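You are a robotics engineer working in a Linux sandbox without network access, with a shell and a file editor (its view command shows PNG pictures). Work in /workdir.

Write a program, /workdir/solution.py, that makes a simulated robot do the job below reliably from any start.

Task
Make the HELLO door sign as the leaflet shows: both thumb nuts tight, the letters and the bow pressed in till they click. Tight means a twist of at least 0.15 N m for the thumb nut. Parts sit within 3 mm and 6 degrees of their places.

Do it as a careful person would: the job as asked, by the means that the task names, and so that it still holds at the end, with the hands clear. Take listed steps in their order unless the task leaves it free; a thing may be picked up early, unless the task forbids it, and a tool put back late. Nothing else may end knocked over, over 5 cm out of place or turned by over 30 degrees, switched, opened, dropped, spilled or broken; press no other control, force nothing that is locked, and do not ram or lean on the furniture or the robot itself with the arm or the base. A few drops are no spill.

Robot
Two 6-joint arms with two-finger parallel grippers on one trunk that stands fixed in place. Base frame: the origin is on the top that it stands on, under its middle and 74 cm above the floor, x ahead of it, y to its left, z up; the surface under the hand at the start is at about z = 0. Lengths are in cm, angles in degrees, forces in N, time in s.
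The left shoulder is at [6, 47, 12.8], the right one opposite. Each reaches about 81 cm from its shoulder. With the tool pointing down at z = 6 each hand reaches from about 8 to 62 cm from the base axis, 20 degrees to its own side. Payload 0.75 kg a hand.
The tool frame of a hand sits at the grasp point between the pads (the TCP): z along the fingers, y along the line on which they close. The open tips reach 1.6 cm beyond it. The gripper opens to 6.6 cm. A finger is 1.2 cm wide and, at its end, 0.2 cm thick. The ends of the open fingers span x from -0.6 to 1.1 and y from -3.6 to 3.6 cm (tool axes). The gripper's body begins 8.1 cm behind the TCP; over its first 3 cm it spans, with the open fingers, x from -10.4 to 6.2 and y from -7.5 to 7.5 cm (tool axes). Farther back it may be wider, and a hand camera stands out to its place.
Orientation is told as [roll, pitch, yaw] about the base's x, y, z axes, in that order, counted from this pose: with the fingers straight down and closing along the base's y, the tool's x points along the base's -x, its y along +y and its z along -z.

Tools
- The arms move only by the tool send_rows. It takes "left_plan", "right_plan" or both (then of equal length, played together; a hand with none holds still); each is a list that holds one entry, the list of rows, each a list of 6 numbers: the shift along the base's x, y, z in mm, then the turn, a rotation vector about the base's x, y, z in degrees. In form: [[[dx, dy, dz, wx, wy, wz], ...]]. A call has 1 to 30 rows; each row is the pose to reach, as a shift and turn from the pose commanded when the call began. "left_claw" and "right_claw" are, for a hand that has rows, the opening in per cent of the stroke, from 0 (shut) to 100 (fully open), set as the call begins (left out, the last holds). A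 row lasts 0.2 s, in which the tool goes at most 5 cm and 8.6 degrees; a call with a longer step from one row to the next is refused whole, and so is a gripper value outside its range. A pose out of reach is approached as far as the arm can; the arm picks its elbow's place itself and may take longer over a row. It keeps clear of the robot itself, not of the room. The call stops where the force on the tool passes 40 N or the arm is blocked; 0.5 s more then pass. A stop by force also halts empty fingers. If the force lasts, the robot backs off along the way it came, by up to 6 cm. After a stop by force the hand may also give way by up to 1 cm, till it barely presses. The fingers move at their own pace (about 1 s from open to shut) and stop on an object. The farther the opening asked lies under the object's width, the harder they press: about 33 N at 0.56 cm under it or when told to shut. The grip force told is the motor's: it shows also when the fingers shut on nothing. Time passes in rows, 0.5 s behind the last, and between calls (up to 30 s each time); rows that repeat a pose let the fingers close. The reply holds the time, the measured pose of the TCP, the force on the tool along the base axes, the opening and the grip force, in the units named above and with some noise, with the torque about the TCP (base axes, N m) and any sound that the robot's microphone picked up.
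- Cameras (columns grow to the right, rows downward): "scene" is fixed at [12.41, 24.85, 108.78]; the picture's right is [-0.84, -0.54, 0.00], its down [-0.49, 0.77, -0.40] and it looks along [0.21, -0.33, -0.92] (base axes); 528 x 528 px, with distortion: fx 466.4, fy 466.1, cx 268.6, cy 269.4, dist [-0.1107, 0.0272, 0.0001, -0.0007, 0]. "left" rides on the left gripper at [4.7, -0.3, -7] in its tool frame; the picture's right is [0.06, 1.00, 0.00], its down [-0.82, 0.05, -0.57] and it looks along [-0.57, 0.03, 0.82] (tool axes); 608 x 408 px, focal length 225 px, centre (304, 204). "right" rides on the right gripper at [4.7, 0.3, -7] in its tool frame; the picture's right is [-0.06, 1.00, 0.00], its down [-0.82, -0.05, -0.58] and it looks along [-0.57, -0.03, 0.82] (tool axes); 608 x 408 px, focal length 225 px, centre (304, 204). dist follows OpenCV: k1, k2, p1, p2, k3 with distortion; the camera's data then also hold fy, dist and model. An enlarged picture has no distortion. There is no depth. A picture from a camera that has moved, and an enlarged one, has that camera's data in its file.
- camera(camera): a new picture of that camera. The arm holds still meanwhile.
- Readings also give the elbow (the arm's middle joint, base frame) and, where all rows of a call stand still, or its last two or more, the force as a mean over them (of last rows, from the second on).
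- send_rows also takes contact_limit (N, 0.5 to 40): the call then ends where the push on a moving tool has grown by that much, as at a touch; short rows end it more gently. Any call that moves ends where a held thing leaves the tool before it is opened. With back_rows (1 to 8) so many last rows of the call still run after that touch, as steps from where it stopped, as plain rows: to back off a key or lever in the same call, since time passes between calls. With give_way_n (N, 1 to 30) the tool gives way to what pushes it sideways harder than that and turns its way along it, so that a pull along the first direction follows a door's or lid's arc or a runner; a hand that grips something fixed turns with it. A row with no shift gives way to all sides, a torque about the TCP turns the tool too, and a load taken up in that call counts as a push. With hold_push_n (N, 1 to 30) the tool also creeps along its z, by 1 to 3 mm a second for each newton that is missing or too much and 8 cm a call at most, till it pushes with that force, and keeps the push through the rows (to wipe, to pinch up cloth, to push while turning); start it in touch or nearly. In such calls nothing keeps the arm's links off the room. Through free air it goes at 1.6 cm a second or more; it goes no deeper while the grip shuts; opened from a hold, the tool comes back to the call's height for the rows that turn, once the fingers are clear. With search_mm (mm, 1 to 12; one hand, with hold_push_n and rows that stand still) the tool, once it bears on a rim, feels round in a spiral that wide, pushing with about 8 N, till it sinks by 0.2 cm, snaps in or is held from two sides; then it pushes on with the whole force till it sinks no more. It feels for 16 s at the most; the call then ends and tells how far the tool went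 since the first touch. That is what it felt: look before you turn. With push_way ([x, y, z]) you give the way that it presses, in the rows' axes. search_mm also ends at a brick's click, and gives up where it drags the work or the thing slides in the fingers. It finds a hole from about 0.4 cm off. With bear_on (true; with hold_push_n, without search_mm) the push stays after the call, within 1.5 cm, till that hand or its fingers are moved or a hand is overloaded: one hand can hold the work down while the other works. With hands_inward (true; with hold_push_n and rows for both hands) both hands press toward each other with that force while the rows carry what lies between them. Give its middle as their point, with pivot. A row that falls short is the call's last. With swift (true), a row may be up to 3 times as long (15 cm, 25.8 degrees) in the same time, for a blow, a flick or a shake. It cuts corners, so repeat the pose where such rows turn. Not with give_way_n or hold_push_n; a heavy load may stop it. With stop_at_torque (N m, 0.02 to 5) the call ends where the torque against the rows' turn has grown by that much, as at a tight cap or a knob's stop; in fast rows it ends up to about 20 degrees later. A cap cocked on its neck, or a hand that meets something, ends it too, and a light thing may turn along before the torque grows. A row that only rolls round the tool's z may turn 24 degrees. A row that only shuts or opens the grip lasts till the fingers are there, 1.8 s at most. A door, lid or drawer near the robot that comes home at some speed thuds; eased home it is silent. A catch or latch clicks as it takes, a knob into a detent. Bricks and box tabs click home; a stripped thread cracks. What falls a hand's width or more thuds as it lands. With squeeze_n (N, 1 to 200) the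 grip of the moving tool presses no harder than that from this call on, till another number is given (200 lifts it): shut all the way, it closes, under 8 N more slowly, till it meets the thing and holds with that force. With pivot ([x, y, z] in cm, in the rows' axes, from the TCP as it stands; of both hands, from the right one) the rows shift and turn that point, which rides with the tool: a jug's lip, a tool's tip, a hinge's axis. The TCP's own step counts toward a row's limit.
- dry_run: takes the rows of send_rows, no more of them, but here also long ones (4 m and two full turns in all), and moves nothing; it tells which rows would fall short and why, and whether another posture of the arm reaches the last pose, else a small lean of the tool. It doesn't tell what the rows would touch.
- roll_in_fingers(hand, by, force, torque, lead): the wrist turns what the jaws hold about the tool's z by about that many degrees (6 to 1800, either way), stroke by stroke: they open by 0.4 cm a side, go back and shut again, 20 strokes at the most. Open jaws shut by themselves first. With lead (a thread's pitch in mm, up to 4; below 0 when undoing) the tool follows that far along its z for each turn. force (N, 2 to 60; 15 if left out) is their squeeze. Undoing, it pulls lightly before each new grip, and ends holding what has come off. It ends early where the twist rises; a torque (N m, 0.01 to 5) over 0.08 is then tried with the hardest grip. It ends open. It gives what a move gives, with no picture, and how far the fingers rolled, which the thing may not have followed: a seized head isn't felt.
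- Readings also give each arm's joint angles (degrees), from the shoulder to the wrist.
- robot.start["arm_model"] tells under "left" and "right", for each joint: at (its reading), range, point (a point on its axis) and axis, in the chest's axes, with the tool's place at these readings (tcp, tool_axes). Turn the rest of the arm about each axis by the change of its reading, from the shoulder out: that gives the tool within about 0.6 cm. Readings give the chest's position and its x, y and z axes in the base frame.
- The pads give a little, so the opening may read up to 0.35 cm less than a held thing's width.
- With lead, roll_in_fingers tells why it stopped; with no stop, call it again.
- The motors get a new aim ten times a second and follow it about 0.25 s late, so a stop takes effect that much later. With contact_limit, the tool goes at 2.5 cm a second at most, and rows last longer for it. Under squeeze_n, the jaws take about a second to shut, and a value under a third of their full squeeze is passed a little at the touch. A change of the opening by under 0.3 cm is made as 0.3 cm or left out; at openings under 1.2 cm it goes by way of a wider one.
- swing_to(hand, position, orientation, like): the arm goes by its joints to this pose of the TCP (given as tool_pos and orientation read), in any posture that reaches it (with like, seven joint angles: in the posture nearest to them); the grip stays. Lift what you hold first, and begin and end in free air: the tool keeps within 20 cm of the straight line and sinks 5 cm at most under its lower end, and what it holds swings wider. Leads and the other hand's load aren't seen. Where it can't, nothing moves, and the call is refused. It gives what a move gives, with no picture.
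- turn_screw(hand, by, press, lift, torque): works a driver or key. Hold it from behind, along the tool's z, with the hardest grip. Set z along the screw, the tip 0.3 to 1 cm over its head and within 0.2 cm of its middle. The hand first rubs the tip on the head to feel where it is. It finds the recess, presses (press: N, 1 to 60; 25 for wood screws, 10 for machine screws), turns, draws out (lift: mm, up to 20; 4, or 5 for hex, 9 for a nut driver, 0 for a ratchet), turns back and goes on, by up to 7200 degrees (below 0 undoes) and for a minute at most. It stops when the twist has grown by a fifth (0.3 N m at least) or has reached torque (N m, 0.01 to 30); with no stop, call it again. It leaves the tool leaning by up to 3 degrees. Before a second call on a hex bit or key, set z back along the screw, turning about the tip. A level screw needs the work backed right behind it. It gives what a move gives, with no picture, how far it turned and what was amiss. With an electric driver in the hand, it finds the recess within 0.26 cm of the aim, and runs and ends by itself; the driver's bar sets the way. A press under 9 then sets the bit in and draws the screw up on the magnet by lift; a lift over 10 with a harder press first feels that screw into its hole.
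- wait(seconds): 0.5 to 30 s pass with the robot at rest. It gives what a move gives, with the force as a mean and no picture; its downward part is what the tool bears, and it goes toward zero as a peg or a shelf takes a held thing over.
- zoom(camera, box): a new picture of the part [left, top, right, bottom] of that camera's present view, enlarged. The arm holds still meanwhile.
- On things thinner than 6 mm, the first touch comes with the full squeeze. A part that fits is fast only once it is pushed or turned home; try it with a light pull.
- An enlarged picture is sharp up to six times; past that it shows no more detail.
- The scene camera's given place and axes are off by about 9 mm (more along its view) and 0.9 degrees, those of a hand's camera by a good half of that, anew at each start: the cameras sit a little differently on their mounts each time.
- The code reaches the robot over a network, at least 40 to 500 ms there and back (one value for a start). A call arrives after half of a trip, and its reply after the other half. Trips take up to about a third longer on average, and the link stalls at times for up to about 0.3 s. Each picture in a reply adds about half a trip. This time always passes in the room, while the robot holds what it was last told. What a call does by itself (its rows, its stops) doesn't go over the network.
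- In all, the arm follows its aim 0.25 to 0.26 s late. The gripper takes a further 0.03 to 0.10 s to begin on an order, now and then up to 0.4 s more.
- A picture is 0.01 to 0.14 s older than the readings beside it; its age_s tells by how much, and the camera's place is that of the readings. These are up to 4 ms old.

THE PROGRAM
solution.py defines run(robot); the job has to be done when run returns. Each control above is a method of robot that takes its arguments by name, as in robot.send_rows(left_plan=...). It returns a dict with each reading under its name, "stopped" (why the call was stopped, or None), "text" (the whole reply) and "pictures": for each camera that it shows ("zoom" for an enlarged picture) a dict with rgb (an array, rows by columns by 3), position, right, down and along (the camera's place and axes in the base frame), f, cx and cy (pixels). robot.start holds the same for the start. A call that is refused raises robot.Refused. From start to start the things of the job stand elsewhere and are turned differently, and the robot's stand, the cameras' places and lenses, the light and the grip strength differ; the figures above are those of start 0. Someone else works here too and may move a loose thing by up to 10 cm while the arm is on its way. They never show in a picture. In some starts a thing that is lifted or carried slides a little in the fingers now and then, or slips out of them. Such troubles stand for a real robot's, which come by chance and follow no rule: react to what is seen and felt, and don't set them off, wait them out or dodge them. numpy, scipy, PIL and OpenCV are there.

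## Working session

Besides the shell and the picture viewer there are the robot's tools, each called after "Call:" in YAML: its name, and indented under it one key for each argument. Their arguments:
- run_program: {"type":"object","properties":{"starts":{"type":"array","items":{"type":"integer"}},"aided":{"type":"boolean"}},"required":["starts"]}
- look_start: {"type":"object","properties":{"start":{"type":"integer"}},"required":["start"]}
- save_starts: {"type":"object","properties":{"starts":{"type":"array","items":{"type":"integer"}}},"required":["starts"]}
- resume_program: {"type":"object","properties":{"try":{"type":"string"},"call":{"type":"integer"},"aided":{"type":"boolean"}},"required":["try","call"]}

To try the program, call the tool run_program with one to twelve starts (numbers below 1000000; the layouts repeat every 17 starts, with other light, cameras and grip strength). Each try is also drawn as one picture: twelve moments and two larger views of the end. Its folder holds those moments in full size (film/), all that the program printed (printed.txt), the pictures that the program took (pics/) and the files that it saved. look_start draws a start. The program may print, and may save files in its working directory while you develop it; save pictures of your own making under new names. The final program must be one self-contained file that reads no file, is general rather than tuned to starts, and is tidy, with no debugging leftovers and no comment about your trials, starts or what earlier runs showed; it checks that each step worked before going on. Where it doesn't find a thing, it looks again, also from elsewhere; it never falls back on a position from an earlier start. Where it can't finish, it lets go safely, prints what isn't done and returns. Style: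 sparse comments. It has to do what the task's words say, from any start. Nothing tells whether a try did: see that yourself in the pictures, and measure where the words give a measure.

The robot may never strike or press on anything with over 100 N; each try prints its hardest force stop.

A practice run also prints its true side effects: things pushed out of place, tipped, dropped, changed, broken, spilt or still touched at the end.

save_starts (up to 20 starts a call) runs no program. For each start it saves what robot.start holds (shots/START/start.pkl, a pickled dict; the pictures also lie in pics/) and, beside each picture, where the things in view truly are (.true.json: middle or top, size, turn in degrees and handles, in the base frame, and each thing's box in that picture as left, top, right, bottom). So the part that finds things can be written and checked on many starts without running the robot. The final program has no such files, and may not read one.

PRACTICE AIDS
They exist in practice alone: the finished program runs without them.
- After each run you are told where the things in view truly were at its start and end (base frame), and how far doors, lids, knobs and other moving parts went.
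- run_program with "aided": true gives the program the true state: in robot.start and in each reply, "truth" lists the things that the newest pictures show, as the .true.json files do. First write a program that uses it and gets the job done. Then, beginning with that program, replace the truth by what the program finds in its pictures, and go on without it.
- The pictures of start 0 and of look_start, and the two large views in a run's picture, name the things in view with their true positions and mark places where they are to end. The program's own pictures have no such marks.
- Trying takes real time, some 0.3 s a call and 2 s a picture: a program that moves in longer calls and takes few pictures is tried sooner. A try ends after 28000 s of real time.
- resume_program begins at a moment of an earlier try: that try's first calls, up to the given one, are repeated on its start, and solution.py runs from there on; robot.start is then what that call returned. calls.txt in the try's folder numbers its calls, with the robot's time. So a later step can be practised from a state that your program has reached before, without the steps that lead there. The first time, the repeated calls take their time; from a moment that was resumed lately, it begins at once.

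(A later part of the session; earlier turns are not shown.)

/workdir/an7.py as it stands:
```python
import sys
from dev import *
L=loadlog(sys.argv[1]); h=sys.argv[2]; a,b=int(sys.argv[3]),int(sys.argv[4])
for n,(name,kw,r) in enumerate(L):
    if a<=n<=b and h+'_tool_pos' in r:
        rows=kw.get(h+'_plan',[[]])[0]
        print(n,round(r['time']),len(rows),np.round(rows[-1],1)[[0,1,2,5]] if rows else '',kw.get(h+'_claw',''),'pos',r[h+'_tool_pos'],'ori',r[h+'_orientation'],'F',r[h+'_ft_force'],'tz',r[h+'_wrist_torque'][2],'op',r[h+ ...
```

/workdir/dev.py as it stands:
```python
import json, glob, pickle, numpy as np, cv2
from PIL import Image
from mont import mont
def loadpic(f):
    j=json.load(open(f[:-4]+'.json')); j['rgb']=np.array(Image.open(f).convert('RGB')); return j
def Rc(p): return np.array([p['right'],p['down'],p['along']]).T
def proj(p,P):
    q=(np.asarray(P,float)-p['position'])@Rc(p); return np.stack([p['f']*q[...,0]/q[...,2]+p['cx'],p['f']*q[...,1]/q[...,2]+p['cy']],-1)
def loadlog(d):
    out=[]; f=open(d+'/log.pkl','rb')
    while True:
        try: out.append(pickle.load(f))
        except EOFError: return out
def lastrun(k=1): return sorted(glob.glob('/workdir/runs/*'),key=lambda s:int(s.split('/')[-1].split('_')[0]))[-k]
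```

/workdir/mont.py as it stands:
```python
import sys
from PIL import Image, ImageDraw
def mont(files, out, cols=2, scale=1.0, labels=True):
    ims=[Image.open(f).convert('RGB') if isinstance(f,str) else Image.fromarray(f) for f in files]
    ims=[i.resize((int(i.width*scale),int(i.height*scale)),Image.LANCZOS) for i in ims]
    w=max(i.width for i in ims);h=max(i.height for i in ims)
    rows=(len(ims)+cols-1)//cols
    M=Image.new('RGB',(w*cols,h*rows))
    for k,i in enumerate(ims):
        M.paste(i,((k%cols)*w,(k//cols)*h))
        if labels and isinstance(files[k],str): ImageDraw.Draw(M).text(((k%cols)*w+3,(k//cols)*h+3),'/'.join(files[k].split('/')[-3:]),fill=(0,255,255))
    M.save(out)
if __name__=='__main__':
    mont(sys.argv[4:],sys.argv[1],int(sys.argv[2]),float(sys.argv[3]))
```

View /workdir/v/a.png

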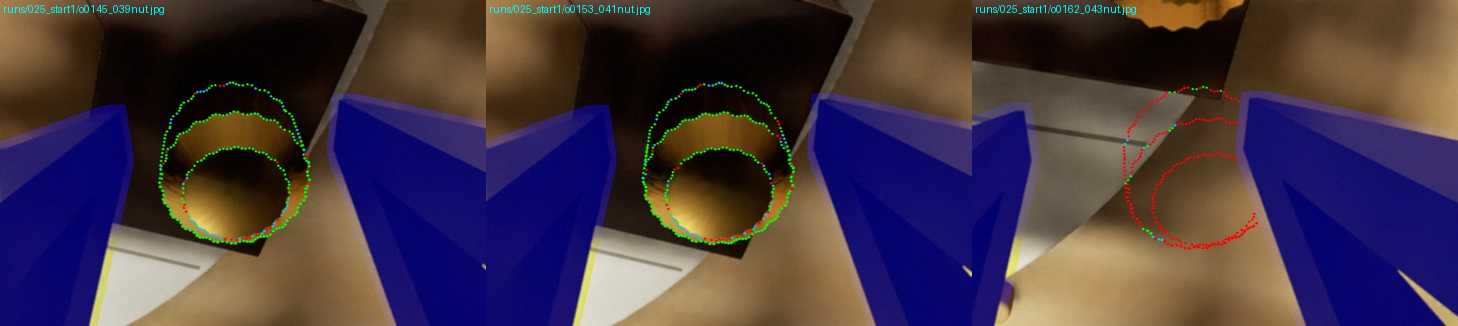

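```bash
cd /workdir && sed -n '/checkpoint step1/,/checkpoint step3/p' runs/025_start4/log.txt | grep -v -E "^\S+ \S+ (stopped|sign|in hand|known|at grasp)" | cut -c1-170 | head -70
```

```text
[71 149s] checkpoint step1
[76 160s] inspect nut [ 35.29 -52.46   1.79] [('nut', 0.93, array([ 35.11, -52.12,   2.23]), 6)]
[78 162s] pre-grasp nut 0.1 0.94 [-0.18 -0.17 -0.01 -4.67  1.49  8.27] 1.3 2.21 [0. 0. 0.]
[81 168s] gripped 2.52 [ 0.05 -0.01  0.08 -0.15  0.11 -0.01]
[82 170s] checkpoint held1
[86 179s] round 1.0 140 [-0.22 -0.04 -0.02 -0.02  0.01  0.35] [0.01 0.02 0.04 0.14 0.16 0.1 ]
[87 179s] mouth 0.79 30 [-0.06  0.04  0.    0.    0.   -0.  ] [0.01 0.01 0.03 0.11 0.11 0.11]
[91 183s] HOVER nut [-0.02  0.01  0.03  0.    0.   -0.06]
[92 186s] PECK nut 0.31 [ 34.41 -43.75] [-6.1 -0.6  4.2]
[92 186s] ENTERED nut 0 [ 0.04 -0.14  0.59 -1.23 -0.31 -0.61]
[98 197s] seated? nut 0.91 342 [ 0.09 -0.18  0.15  0.73  1.25 -1.31]
[98 197s] stroke 0 False 0.65
[107 219s] seated? nut 0.9 333 [-0.08 -0.36 -0.1   0.38  1.15 -9.  ]
[107 219s] stroke 1 False 0.55
[116 242s] seated? nut 0.91 334 [-0.03 -0.06 -0.09  0.59  1.24 -2.16]
[116 242s] stroke 2 False 0.46
[125 265s] seated? nut 0.92 332 [ 0.02 -0.03 -0.06  0.54  1.31 -7.26]
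[125 265s] stroke 3 False 0.4
[133 289s] seated? nut 0.91 329 [-0.07  0.01 -0.13  0.7   1.14  6.61]
[133 289s] stroke 4 False 0.28
[142 311s] seated? nut 0.93 334 [ 0.04 -0.03 -0.07  0.52  1.15  1.89]
[142 311s] stroke 5 False 0.21
[150 336s] seated? nut 0.92 331 [-0.02  0.03 -0.07  0.57  1.22 -1.31]
[150 336s] stroke 6 False 0.14
[154 349s]   <send_rows> stopped in row 4 (right hand): the torque grew by the amount asked; the commanded pose is now the measured one
[157 353s] twist 0.29 0.23 26 2.41
[160 355s] seated? nut 0.93 337 [-0.36  0.1  -0.05  0.13 -0.97  0.38]
[160 355s] stroke 7 True 0.09
[162 359s] checkpoint step2
[165 364s] inspect nut [ 52.11 -50.28   2.04] [('nut', 0.96, array([ 52.3 , -50.25,   2.09]), 1)]
[167 367s] pre-grasp nut 0.2 0.96 [-0.13  0.1   0.07  0.69 -0.03  9.35] 0.4 2.16 [  0.   0. -60.]
[170 373s] gripped 2.46 [-0.01  0.01 -0.08  0.02 -0.22 -0.02]
[171 375s] checkpoint held2
[175 383s] round 0.98 216 [ 0.49  0.05  0.02 -0.03 -0.23 -1.38] [0.01 0.01 0.02 0.1  0.1  0.07]
[176 383s] mouth 0.88 29 [ 0.04  0.01  0.   -0.    0.   -0.  ] [0.01 0.01 0.03 0.11 0.11 0.11]
[180 388s] HOVER nut [-0.05 -0.01  0.04  0.    0.    0.07]
[184 395s] PECK nut 0.32 [ 31.89 -18.16] [1.3 1.8 2.5]
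[184 395s] ENTERED nut 0 [-0.06 -0.04  0.58 -0.41 -0.1   0.17]
[190 404s] seated? nut 0.9 316 [ 0.16 -0.07  0.12 -0.54  0.94 -3.7 ]
[190 404s] stroke 0 False 0.62
[199 426s] seated? nut 0.87 305 [-0.25  0.06 -0.12 -0.77  0.85 -7.45]
[199 426s] stroke 1 False 0.5
[208 448s] seated? nut 0.91 319 [ 0.06  0.01 -0.09 -0.51  0.96  4.58]
[208 448s] stroke 2 False 0.41
[216 471s] seated? nut 0.91 318 [ 0.    0.03 -0.06 -0.51  1.01  4.59]
[216 471s] stroke 3 False 0.35
[224 493s] seated? nut 0.92 314 [ 0.07  0.01 -0.09 -0.55  0.99  4.3 ]
[224 493s] stroke 4 False 0.26
[233 516s] seated? nut 0.91 314 [ 0.08 -0.02 -0.1  -0.59  0.91 -0.07]
[233 516s] stroke 5 False 0.15
[241 536s] seated? nut 0.91 310 [-0.02  0.01 -0.07 -0.54  0.97 -2.61]
[241 536s] stroke 6 False 0.09
[245 551s]   <send_rows> stopped in row 16 (right hand): the torque grew by the amount asked; the commanded pose is now the measured one
[248 554s] twist 0.26 0.26 123 2.29
[251 556s] seated? nut 0.9 338 [-0.    0.02 -0.05 -1.24 -0.5  -0.44]
[251 556s] stroke 7 True 0.04
[253 560s] checkpoint step3
```

View /workdir/runs/025_start4/film.png

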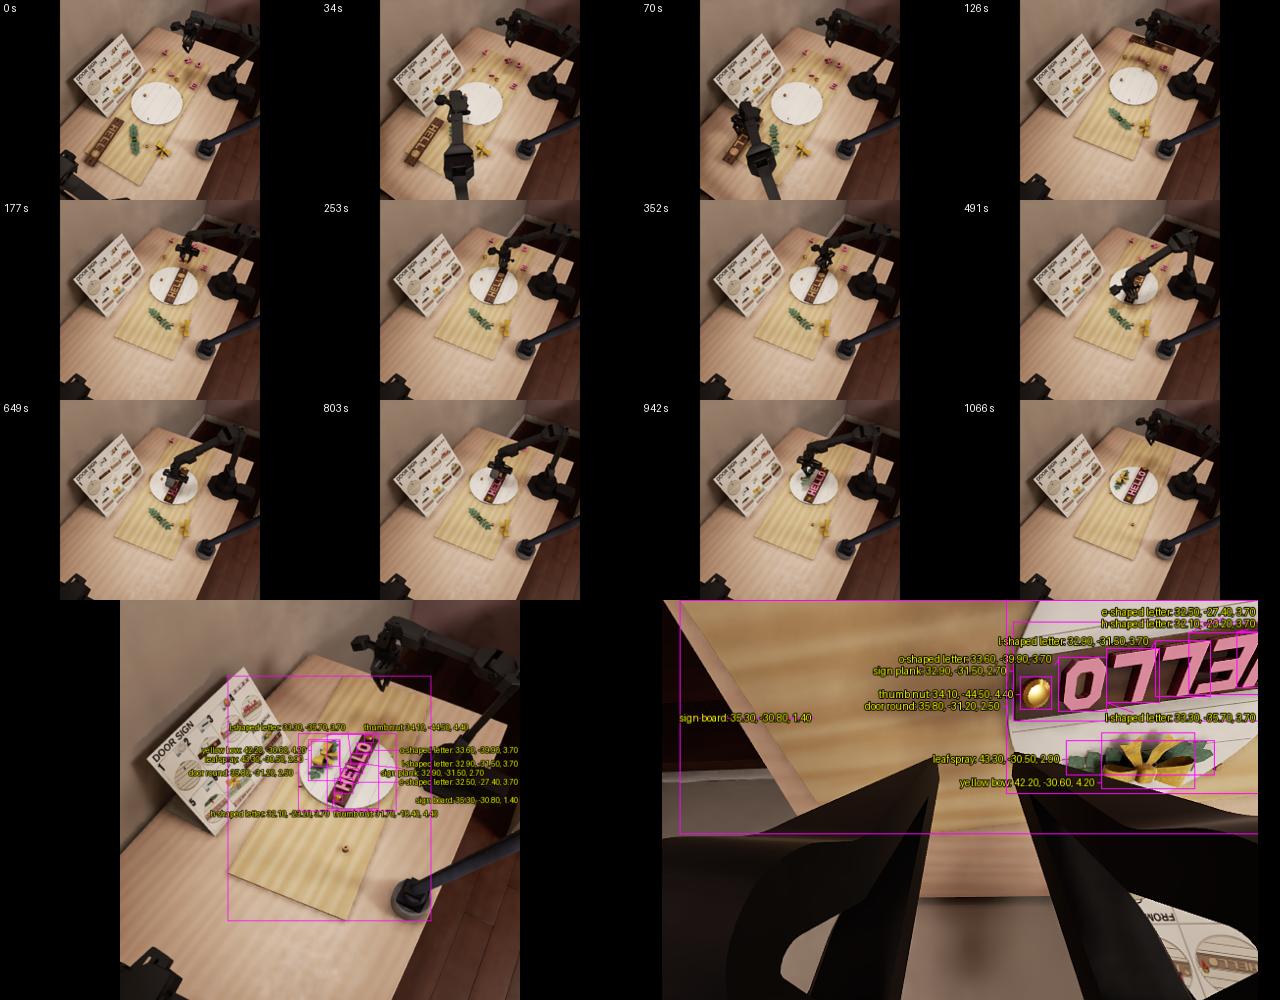

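```bash
cd /workdir && sed -n '/checkpoint step0/,/checkpoint step1/p' runs/025_start4/log.txt | cut -c1-190 ; python3 an7.py runs/025_start4 left 26 50 | cut -c1-200; ls runs/025_start4/film
```

```text
[22 40s] checkpoint step0
[24 46s] known [('plank', 0.9, array([50.2, 21.4,  1.4])), ('leaf', 0.86, array([36.5, 13.2,  2.4])), ('bow', 0.87, array([20.2, 11.9,  2.5]))]
[26 52s] inspect plank [50.23 21.4   1.36] [('plank', 0.8, array([49.73, 21.81,  1.61]), 1)]
[29 60s] pre-grasp plank 10.0 0.93 [0.   0.06 0.03 0.97 0.08 0.26] 1.6 1.64 [-37.42   0.   176.07]
[32 65s] at grasp [-0.05 -0.11 -0.01  0.14  0.2   0.1 ]
[33 68s] gripped 5.77 [-0.09  0.01 -0.04 -0.09 -0.01  0.18]
[38 82s] in hand plank 0.95 483 [  0.82  -0.06   0.12   2.08 -12.36  -5.31] [0.32 0.09 0.05]
[40 86s] staged [ 0.75 -0.06 -1.04  0.36  1.22  0.69]
[46 102s] inspect plank [ 31.46 -11.58   3.98] [('plank', 0.88, array([ 30.85, -11.88,   3.84]), 11)]
[48 105s] pre-grasp plank 0.2 0.94 [ 0.18  0.03  0.13  4.45 -0.63  0.16] 15.5 3.97 [  0.   0. 180.]
[51 110s] at grasp [-0.04  0.01 -0.03  0.25 -0.17  0.13]
[52 113s] gripped 5.74 [-0.05  0.03 -0.06  0.05 -0.23 -0.07]
[53 115s] checkpoint held0
[56 119s] round 0.14 236 [-0.06  0.25  0.09  0.01 -0.02  1.02] [0.22 0.05 0.03 0.15 0.17 0.63]
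[56 119s] round 0.16 231 [-0.52  0.12  0.15  0.09  0.03  2.75] [0.17 0.06 0.02 0.15 0.17 0.57]
[60 125s] survey 0.98 [ 35.13 -30.68   2.02] -83.64
[63 136s] round 0.99 199 [ 0.13 -0.04  0.07 -0.05  0.14 -0.25] [0.03 0.02 0.01 0.07 0.1  0.18]
[63 136s] in hand plank 0.91 465 [ 0.01 -0.   -0.03 -0.15 -0.18  0.01] [0.31 0.07 0.05]
[67 143s] PECK plank 0.57 [ 32.94 -31.03] [-0.4 -0.3 -2.5]
[67 143s] ENTERED plank 1 [ 0.05 -0.15  1.53 -1.07 -0.54  0.1 ]
[68 145s] down [ 0.08 -0.13 -0.12 -1.02 -0.44  0.15] [-2.9 -2.1  2.1]
[71 149s] seated? plank 0.96 398 [ 0.08 -0.06 -0.08  0.26  0.45  0.11]
[71 149s] checkpoint step1
27 58 22 [  -2.2    1.1 -127.6 -157.3] 100.0 pos [49.38, 19.29, 7.21] ori [7.1, 16.7, -64.8] F [-8.9, 8.7, -0.5] tz 0.01 op 6.61 0.2 j6 -27.7
28 60 7 [ -0.4   1.2 -13.  -22.2] 100.0 pos [49.35, 19.34, 5.33] ori [0.4, 22.5, -89.5] F [8.9, -6.7, 2.1] tz 0.06 op 6.61 0.0 j6 -49.8
30 62 4 [ -1.1   4.8 -11.1   0.2]  pos [49.01, 19.88, 3.62] ori [0.3, 23.0, -89.6] F [-1.5, 1.4, -2.4] tz -0.04 op 6.61 0.0 j6 -48.9
31 64 4 [ 0.6 -0.3  3.1  0. ]  pos [49.14, 19.81, 4.24] ori [1.0, 22.5, -89.4] F [3.6, -2.6, 0.1] tz 0.03 op 6.61 0.1 j6 -48.9
32 65 5 [  0.2   7.8 -18.7   0. ]  pos [49.04, 20.58, 2.4] ori [0.6, 22.7, -89.4] F [-7.8, 5.5, -2.0] tz -0.03 op 6.61 0.1 j6 -48.4
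33 68 7 [0. 0. 0. 0.] 0.0 pos [49.16, 20.54, 2.41] ori [0.8, 22.5, -89.5] F [0.3, -0.1, 0.1] tz -0.03 op 5.77 33.0 j6 -48.5
34 70 6 [-0.4 -0.2 35.  -0.2]  pos [49.08, 20.51, 5.55] ori [0.3, 22.7, -89.5] F [2.2, -1.4, -2.1] tz -0.02 op 5.77 32.6 j6 -50.0
35 72 5 [-1.  -0.1 16.9  0.2]  pos [49.12, 20.45, 7.27] ori [0.2, 22.8, -89.5] F [11.5, -8.8, 0.3] tz 0.04 op 5.77 33.0 j6 -50.9
36 78 30 [-148.7 -248.7   -3.2  138.1]  pos [34.37, -3.94, 7.77] ori [-12.8, 9.6, 46.4] F [-7.7, 12.3, -2.5] tz -0.04 op 5.86 33.2 j6 104.5
37 82 12 [-40.3 -65.3  12.6  36.3]  pos [30.34, -10.83, 7.97] ori [-1.3, 26.1, 87.6] F [1.3, -1.4, -1.0] tz 0.04 op 5.86 32.8 j6 146.9
39 84 6 [  0.7  -0.7 -34.2   0.1]  pos [30.35, -10.82, 5.2] ori [-1.7, 26.4, 87.5] F [2.0, -1.5, 1.7] tz 0.0 op 5.83 33.3 j6 145.6
40 86 5 [ -0.    0.3 -10.1   0. ]  pos [30.41, -10.98, 5.2] ori [-2.0, 27.1, 86.9] F [-1.4, 1.7, 6.7] tz -0.17 op 5.8 32.4 j6 144.7
41 88 4 [0. 0. 0. 0.] 100.0 pos [30.44, -10.99, 5.22] ori [-2.2, 27.1, 86.8] F [3.8, -6.1, 0.4] tz -0.01 op 6.61 0.2 j6 144.7
42 90 6 [ 0.4 15.7 49.9 -0.5]  pos [30.35, -9.18, 8.51] ori [-1.9, 26.7, 86.9] F [-0.2, 1.6, -2.5] tz 0.04 op 6.61 0.1 j6 144.6
43 92 5 [-1.4  1.4 24.  -0.1]  pos [30.3, -9.2, 10.96] ori [-1.8, 26.4, 86.8] F [3.5, -6.2, 0.7] tz -0.04 op 6.61 0.0 j6 145.6
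44 98 25 [ 36.4 606.1  93.7 -86.3]  pos [34.08, 51.23, 21.69] ori [0.0, -1.2, -1.7] F [0.7, -0.5, -1.5] tz 0.07 op 6.61 0.0 j6 -10.5
45 102 0   pos [34.09, 51.23, 21.73] ori [0.0, -1.3, -1.8] F [3.7, 0.7, 0.7] tz -0.03 op 6.61 0.1 j6 -10.5
47 105 0   pos [34.08, 51.23, 21.74] ori [0.0, -1.4, -1.8] F [4.4, 1.2, 0.5] tz -0.01 op 6.61 0.1 j6 -10.5
49 107 0   pos [34.08, 51.23, 21.75] ori [0.0, -1.4, -1.8] F [2.8, -0.1, 1.3] tz 0.01 op 6.61 0.1 j6 -10.5
50 109 0   pos [34.07, 51.23, 21.75] ori [0.0, -1.4, -1.8] F [2.7, 0.2, -0.4] tz -0.01 op 6.61 0.1 j6 -10.5
00_0s.png
01_34s.png
02_70s.png
03_126s.png
04_177s.png
05_253s.png
06_352s.png
07_491s.png
08_649s.png
09_803s.png
10_942s.png
11_1066s.png
```

```bash
cd /workdir && sed -n '/checkpoint step2/,$p' runs/025_start3/log.txt | grep -v -E "^\S+ \S+ (stopped|sign|known|at grasp)" | cut -c1-150 | head -64
```

```text
[175 366s] checkpoint step2
[178 372s] inspect nut [ 47.53 -56.53   1.74] [('nut', 0.92, array([ 47.03, -56.5 ,   2.03]), 4)]
[180 376s] pre-grasp nut 2.1 0.97 [-0.09 -0.22  0.25 -2.87  0.15 -3.3 ] 0.9 2.27 [-9.42  9.42 89.64]
[184 384s] gripped 2.43 [-0.04  0.06 -0.08 -0.06  0.01 -0.23]
[185 386s] checkpoint held2
[189 396s] round 0.98 142 [ 0.06  0.24 -0.06 -0.13  0.01  1.42] [0.02 0.01 0.02 0.11 0.16 0.08]
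[190 396s] in hand nut 0.97 210 [ 0.01  0.15 -0.09  0.81 -0.41  0.52] [0.23 0.34 0.26]
[194 409s] in hand nut 0.94 81 [ 0.    0.02 -0.03  0.36 -0.08 -0.1 ] [0.94 1.25 0.95]
[197 415s] staged [-0.08  0.14 -0.22 -0.76 -0.39 -0.16]
[202 426s] inspect nut [29.96 -2.51  3.33] [('nut', 0.96, array([29.99, -2.62,  3.38]), 9)]
[204 429s] pre-grasp nut 2.0 0.95 [ 0.26  0.08  0.03  2.57 -7.3   0.05] 0.9 3.38 [  15.69    4.2  -149.29]
[207 436s] gripped 2.43 [-0.04  0.01 -0.16  0.14 -0.07 -0.16]
[208 438s] checkpoint held2
[211 444s] round 0.99 151 [-0.01  0.   -0.02 -0.12  0.03  0.03] [0.02 0.01 0.02 0.11 0.16 0.08]
[212 444s] in hand nut 0.95 182 [-0.1  -0.08 -0.05 -0.54  0.78 -0.73] [0.39 0.31 0.32]
[214 450s] in hand nut 0.98 85 [-0.01 -0.02 -0.03 -0.47  0.11  0.15] [1.21 0.94 0.91]
[217 457s] staged [ 0.09  0.03 -0.16  0.23 -0.05 -0.14]
[222 467s] inspect nut [29.83 -2.71  3.29] [('nut', 0.95, array([29.87, -2.66,  3.3 ]), 5)]
[224 471s] pre-grasp nut 2.1 0.98 [-0.14  0.14  0.09  3.01  3.55  1.75] 0.8 3.38 [  3.14  11.72 -29.89]
[229 480s] gripped 2.52 [-0.04 -0.06 -0.13  0.13 -0.01 -0.17]
[230 482s] checkpoint held2
[233 488s] round 0.99 193 [-0.05 -0.    0.02 -0.11  0.06 -0.06] [0.01 0.02 0.03 0.12 0.15 0.08]
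[234 488s] in hand nut 0.98 176 [-0.01  0.01 -0.05 -0.65 -0.55 -0.29] [0.35 0.32 0.31]
[237 492s] in hand nut 0.96 84 [ 0.03  0.01 -0.04  0.06 -0.53  2.68] [1.07 1.03 0.95]
[240 499s] staged [ 0.12 -0.04 -0.14 -0.22  0.36  0.21]
[246 513s] inspect nut [29.76 -2.54  3.3 ] [('nut', 0.94, array([29.7 , -2.72,  3.37]), 7)]
[248 515s] pre-grasp nut 2.1 0.98 [ 0.11 -0.21  0.02 -4.84 -3.65 -1.4 ] 0.9 3.37 [-12.56   7.25 119.49]
[253 525s] gripped 2.54 [ 0.02 -0.02 -0.03 -0.05 -0.2   0.08]
[254 527s] checkpoint held2
[257 533s] round 1.0 153 [ 0.03  0.01  0.01 -0.14  0.04  0.04] [0.02 0.01 0.02 0.11 0.16 0.08]
[258 533s] in hand nut 0.95 191 [-0.05  0.09 -0.04  1.13 -0.15 -0.23] [0.33 0.36 0.32]
[260 539s] in hand nut 0.99 80 [-0.01  0.   -0.01  0.09  0.28  0.24] [0.91 1.15 0.92]
[263 545s] staged [-0.04 -0.09 -0.16  0.32 -0.31 -0.2 ]
[268 553s] inspect nut [29.87 -2.51  3.29] [('nut', 0.95, array([29.82, -2.53,  3.46]), 8)]
[270 555s] pre-grasp nut 2.0 0.97 [ 0.1  -0.26 -0.05 -6.85 -3.07 -0.12] 1.0 3.37 [-12.56   7.25 119.49]
[276 566s] gripped 2.54 [ 0.   -0.09 -0.05  0.1  -0.07  0.02]
[277 568s] checkpoint held2
[280 575s] round 0.99 151 [-0.   -0.   -0.01 -0.14  0.04  0.02] [0.02 0.01 0.02 0.11 0.16 0.08]
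[281 575s] in hand nut 0.95 183 [-0.07  0.1  -0.05  0.82  0.42  0.4 ] [0.31 0.37 0.33]
[283 581s] in hand nut 0.98 83 [-0.02  0.02 -0.04  0.13  0.38 -1.89] [0.95 1.19 0.96]
[286 587s] staged [-0.08 -0.09 -0.17  0.4  -0.19  0.12]
[291 598s] inspect nut [29.85 -2.48  3.28] [('nut', 0.95, array([29.88, -2.47,  3.32]), 6)]
[293 601s] pre-grasp nut 2.1 0.97 [-0.13  0.16  0.1   2.78  4.08  3.2 ] 0.9 3.4 [  3.14  11.72 -29.89]
[298 610s] gripped 2.44 [-0.06  0.07  0.09 -0.02  0.07 -0.02]
[299 612s] checkpoint held2
[302 618s] round 0.99 190 [-0.04 -0.01  0.02 -0.12  0.06 -0.05] [0.01 0.02 0.03 0.12 0.15 0.08]
[303 618s] in hand nut 0.98 168 [ 0.04 -0.01 -0.05 -0.53 -0.74  0.68] [0.36 0.34 0.31]
[305 621s] in hand nut 0.94 80 [ 0.03  0.   -0.02 -0.14 -0.59  2.87] [1.09 1.05 0.99]
[308 628s] staged [ 0.1   0.07 -0.17 -0.25  0.23  0.02]
```

```bash
cd /workdir; cat > an8.py <<'EOF'
import sys
from dev import *
for d in sys.argv[1:]:
    L=loadlog(d)
    for n,(name,kw,r) in enumerate(L):
        if 'stop_at_torque' in kw and r['stopped']:
            h='left' if 'left_plan' in kw else 'right'
            out=[]
            for m in range(n-1,n+9):
                nm,k,q=L[m]
                if h+'_tool_pos' not in q or nm!='send_rows': break
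                out.append(f"{q[h+'_joint angles'][6]:.0f}:{q[h+'_wrist_torque'][2]:+.2f}/{q[h+'_opening']:.2f}")
                if q[h+'_opening']>3.5 and m>n: break
            a,b=L[n-1][2],L[n][2]
            print(d[-6:],n,h[0],r['stopped'][11:17],'F%.0f'%b[h+'_finger_force'],np.round(np.array(b[h+'_tool_pos'])-a[h+'_tool_pos'],2),' '.join(out))
EOF
python3 an8.py runs/025_start*; for s in 0 2 5 6 7; do grep -E "stroke . True|SLIP|HOVER|PECK|ENTERED" runs/025_start$s/log.txt | awk '{print $3,$4,$5}' | grep -v HOVER | tr '\n' ';' | sed 's/PECK //g; s/ENTERED/=/g'; echo; done
```

```text
start0 147 r row 15 F16 [-0.12  0.27 -0.03] 3:+0.09/2.48 105:-0.17/2.44 105:-0.08/2.40 109:+0.32/2.40 109:+0.24/2.40 109:-0.18/2.40 108:-0.05/4.00
start0 259 l row 4  F15 [-0.05 -0.04  0.  ] 160:-0.07/2.53 139:-0.20/2.44 140:-0.17/2.42 135:+0.25/2.42 135:+0.25/2.42 135:-0.16/2.42 136:-0.04/4.00
start1 157 r row 17 F14 [-0.09  0.65  0.08] 4:+0.11/2.46 126:-0.01/1.98 125:+0.04/0.00 125:-0.03/3.99
start2 152 r row 13 F16 [-0.12  0.15  0.  ] -0:+0.08/2.52 92:-0.09/2.48 92:-0.08/2.42 97:+0.28/2.42 97:+0.26/2.42 97:-0.10/2.42 96:+0.02/4.03
start2 342 l row 2  F16 [-0.01  0.   -0.01] 160:+0.00/2.45 158:-0.13/2.48 158:-0.07/2.45 154:+0.32/2.45 154:+0.26/2.45 154:-0.21/2.45 154:+0.03/4.05
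start3 165 r row 12 F15 [ 0.04  0.11 -0.01] 0:+0.01/2.47 89:-0.16/2.46 89:-0.08/2.43 94:+0.23/2.43 94:+0.24/2.43 99:+0.35/2.43 100:+0.30/2.43 100:-0.12/2.43 100:+0.02/4.03
start4 154 r row 4  F16 [0.   0.01 0.  ] -0:+0.03/2.46 22:-0.18/2.46 22:-0.09/2.41 26:+0.29/2.41 26:+0.23/2.41 26:-0.16/2.41 26:+0.00/4.03
start4 245 r row 16 F16 [-0.17  0.56  0.12] -1:+0.07/2.49 120:-0.21/2.29 119:-0.22/2.29 123:+0.26/2.29 123:+0.26/2.29 123:-0.29/2.29 122:-0.04/3.97
start5 144 r row 14 F17 [ 0.05  0.13 -0.02] -1:+0.08/2.49 105:-0.09/2.46 105:-0.03/2.44 109:+0.33/2.44 109:+0.33/2.44 109:-0.05/2.44 108:-0.01/4.05
start5 251 l row 9  F19 [-0.13 -0.07 -0.01] 160:+0.00/2.53 97:-0.15/2.46 98:-0.11/2.44 92:+0.13/2.44 92:+0.12/2.44 87:+0.23/2.42 86:+0.21/2.42 81:+0.24/2.44 81:+0.19/2.42 75:+0.26/2.44
start6 144 r row 9  F16 [-0.06  0.12  0.  ] -0:+0.08/2.45 65:-0.13/2.45 65:-0.09/2.41 69:+0.35/2.41 69:+0.26/2.41 69:-0.16/2.41 68:-0.05/4.00
start6 260 l row 7  F16 [-0.16  0.01  0.02] 160:+0.01/2.48 112:-0.16/2.48 112:-0.16/2.45 107:+0.09/2.45 107:+0.11/2.45 102:+0.37/2.45 102:+0.28/2.45 102:-0.15/2.45 102:-0.02/4.03
start7 146 r row 10 F15 [-0.05  0.15  0.  ] -0:+0.07/2.46 72:-0.07/2.43 72:-0.13/2.42 76:+0.37/2.42 77:+0.36/2.42 77:-0.08/2.42 77:-0.08/4.00
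start7 253 l row 5  F15 [-0.11 -0.07  0.03] 160:-0.04/2.55 131:-0.21/2.46 131:-0.18/2.43 127:+0.29/2.43 127:+0.21/2.42 121:+0.35/2.42 121:+0.33/2.42 121:-0.16/2.42 122:-0.04/4.02
plank 0.61;= plank 0;nut 0.28;= nut 0;stroke 7 True;nut 0.23;= nut 0;stroke 7 True;H 0.34;= H 0;E 0.33;= E 0;L 0.17;L 0.42;= L 0;L 0.36;= L 0;O 0.31;= O 0;leaf 0.11;leaf 0.3;= leaf 0;bow 0.47;= bow 0;
plank 0.68;= plank 0;nut 0.11;nut 0.13;= nut 0;stroke 7 True;nut 0.11;nut 0.11;nut 0.06;nut 0.06;nut 0.13;nut 0.13;nut 0.11;nut 0.11;nut 0.17;= nut 0;stroke 7 True;H 0.19;H 0.36;= H 0;E 0.01;E 0.06;E 0.26;= E 0;L 0.11;L 0.11;L 0.63;= L 0;L 0.34;= L 0;O 0.32;= O 0;leaf 0.05;leaf 0.88;= leaf 0;bow 0.16;bow 0.02;bow 1.69;= bow 0;
plank 0.63;= plank 0;nut 0.24;= nut 0;stroke 7 True;nut 0.19;= nut 0;stroke 7 True;H 0.12;H 0.33;= H 0;E 0.01;E 0.01;E 0.19;E -0.03;E -0.02;E 0.3;= E 1;L 0.34;= L 0;L -0.04;L 0.32;= L 0;O 0.27;= O 0;leaf 0.05;leaf 0.11;leaf 1.72;= leaf 0;bow 0.23;= bow 0;
plank 0.67;= plank 0;nut 0.21;= nut 0;stroke 7 True;nut 0.32;= nut 0;stroke 7 True;H -0.0;H 0.28;= H 0;E 0.31;= E 0;L 0.1;L 0.17;L 0.5;= L 0;L 0.11;L 0.15;L 0.46;= L 0;O 0.07;O 0.08;O 0.45;= O 0;leaf 0.17;leaf 0.82;= leaf 0;bow 0.23;= bow 0;
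plank 0.57;= plank 0;nut 0.21;= nut 0;stroke 7 True;nut 0.3;= nut 0;stroke 7 True;H 0.07;H 0.07;H 0.48;= H 0;E -0.0;E 0.13;E 0.49;= E 0;L 0.01;L 0.0;L 0.57;= L 0;L 0.31;= L 0;O 0.12;O 0.48;= O 0;leaf 0.21;leaf 0.58;= leaf 0;bow 0.41;= bow 0;
```

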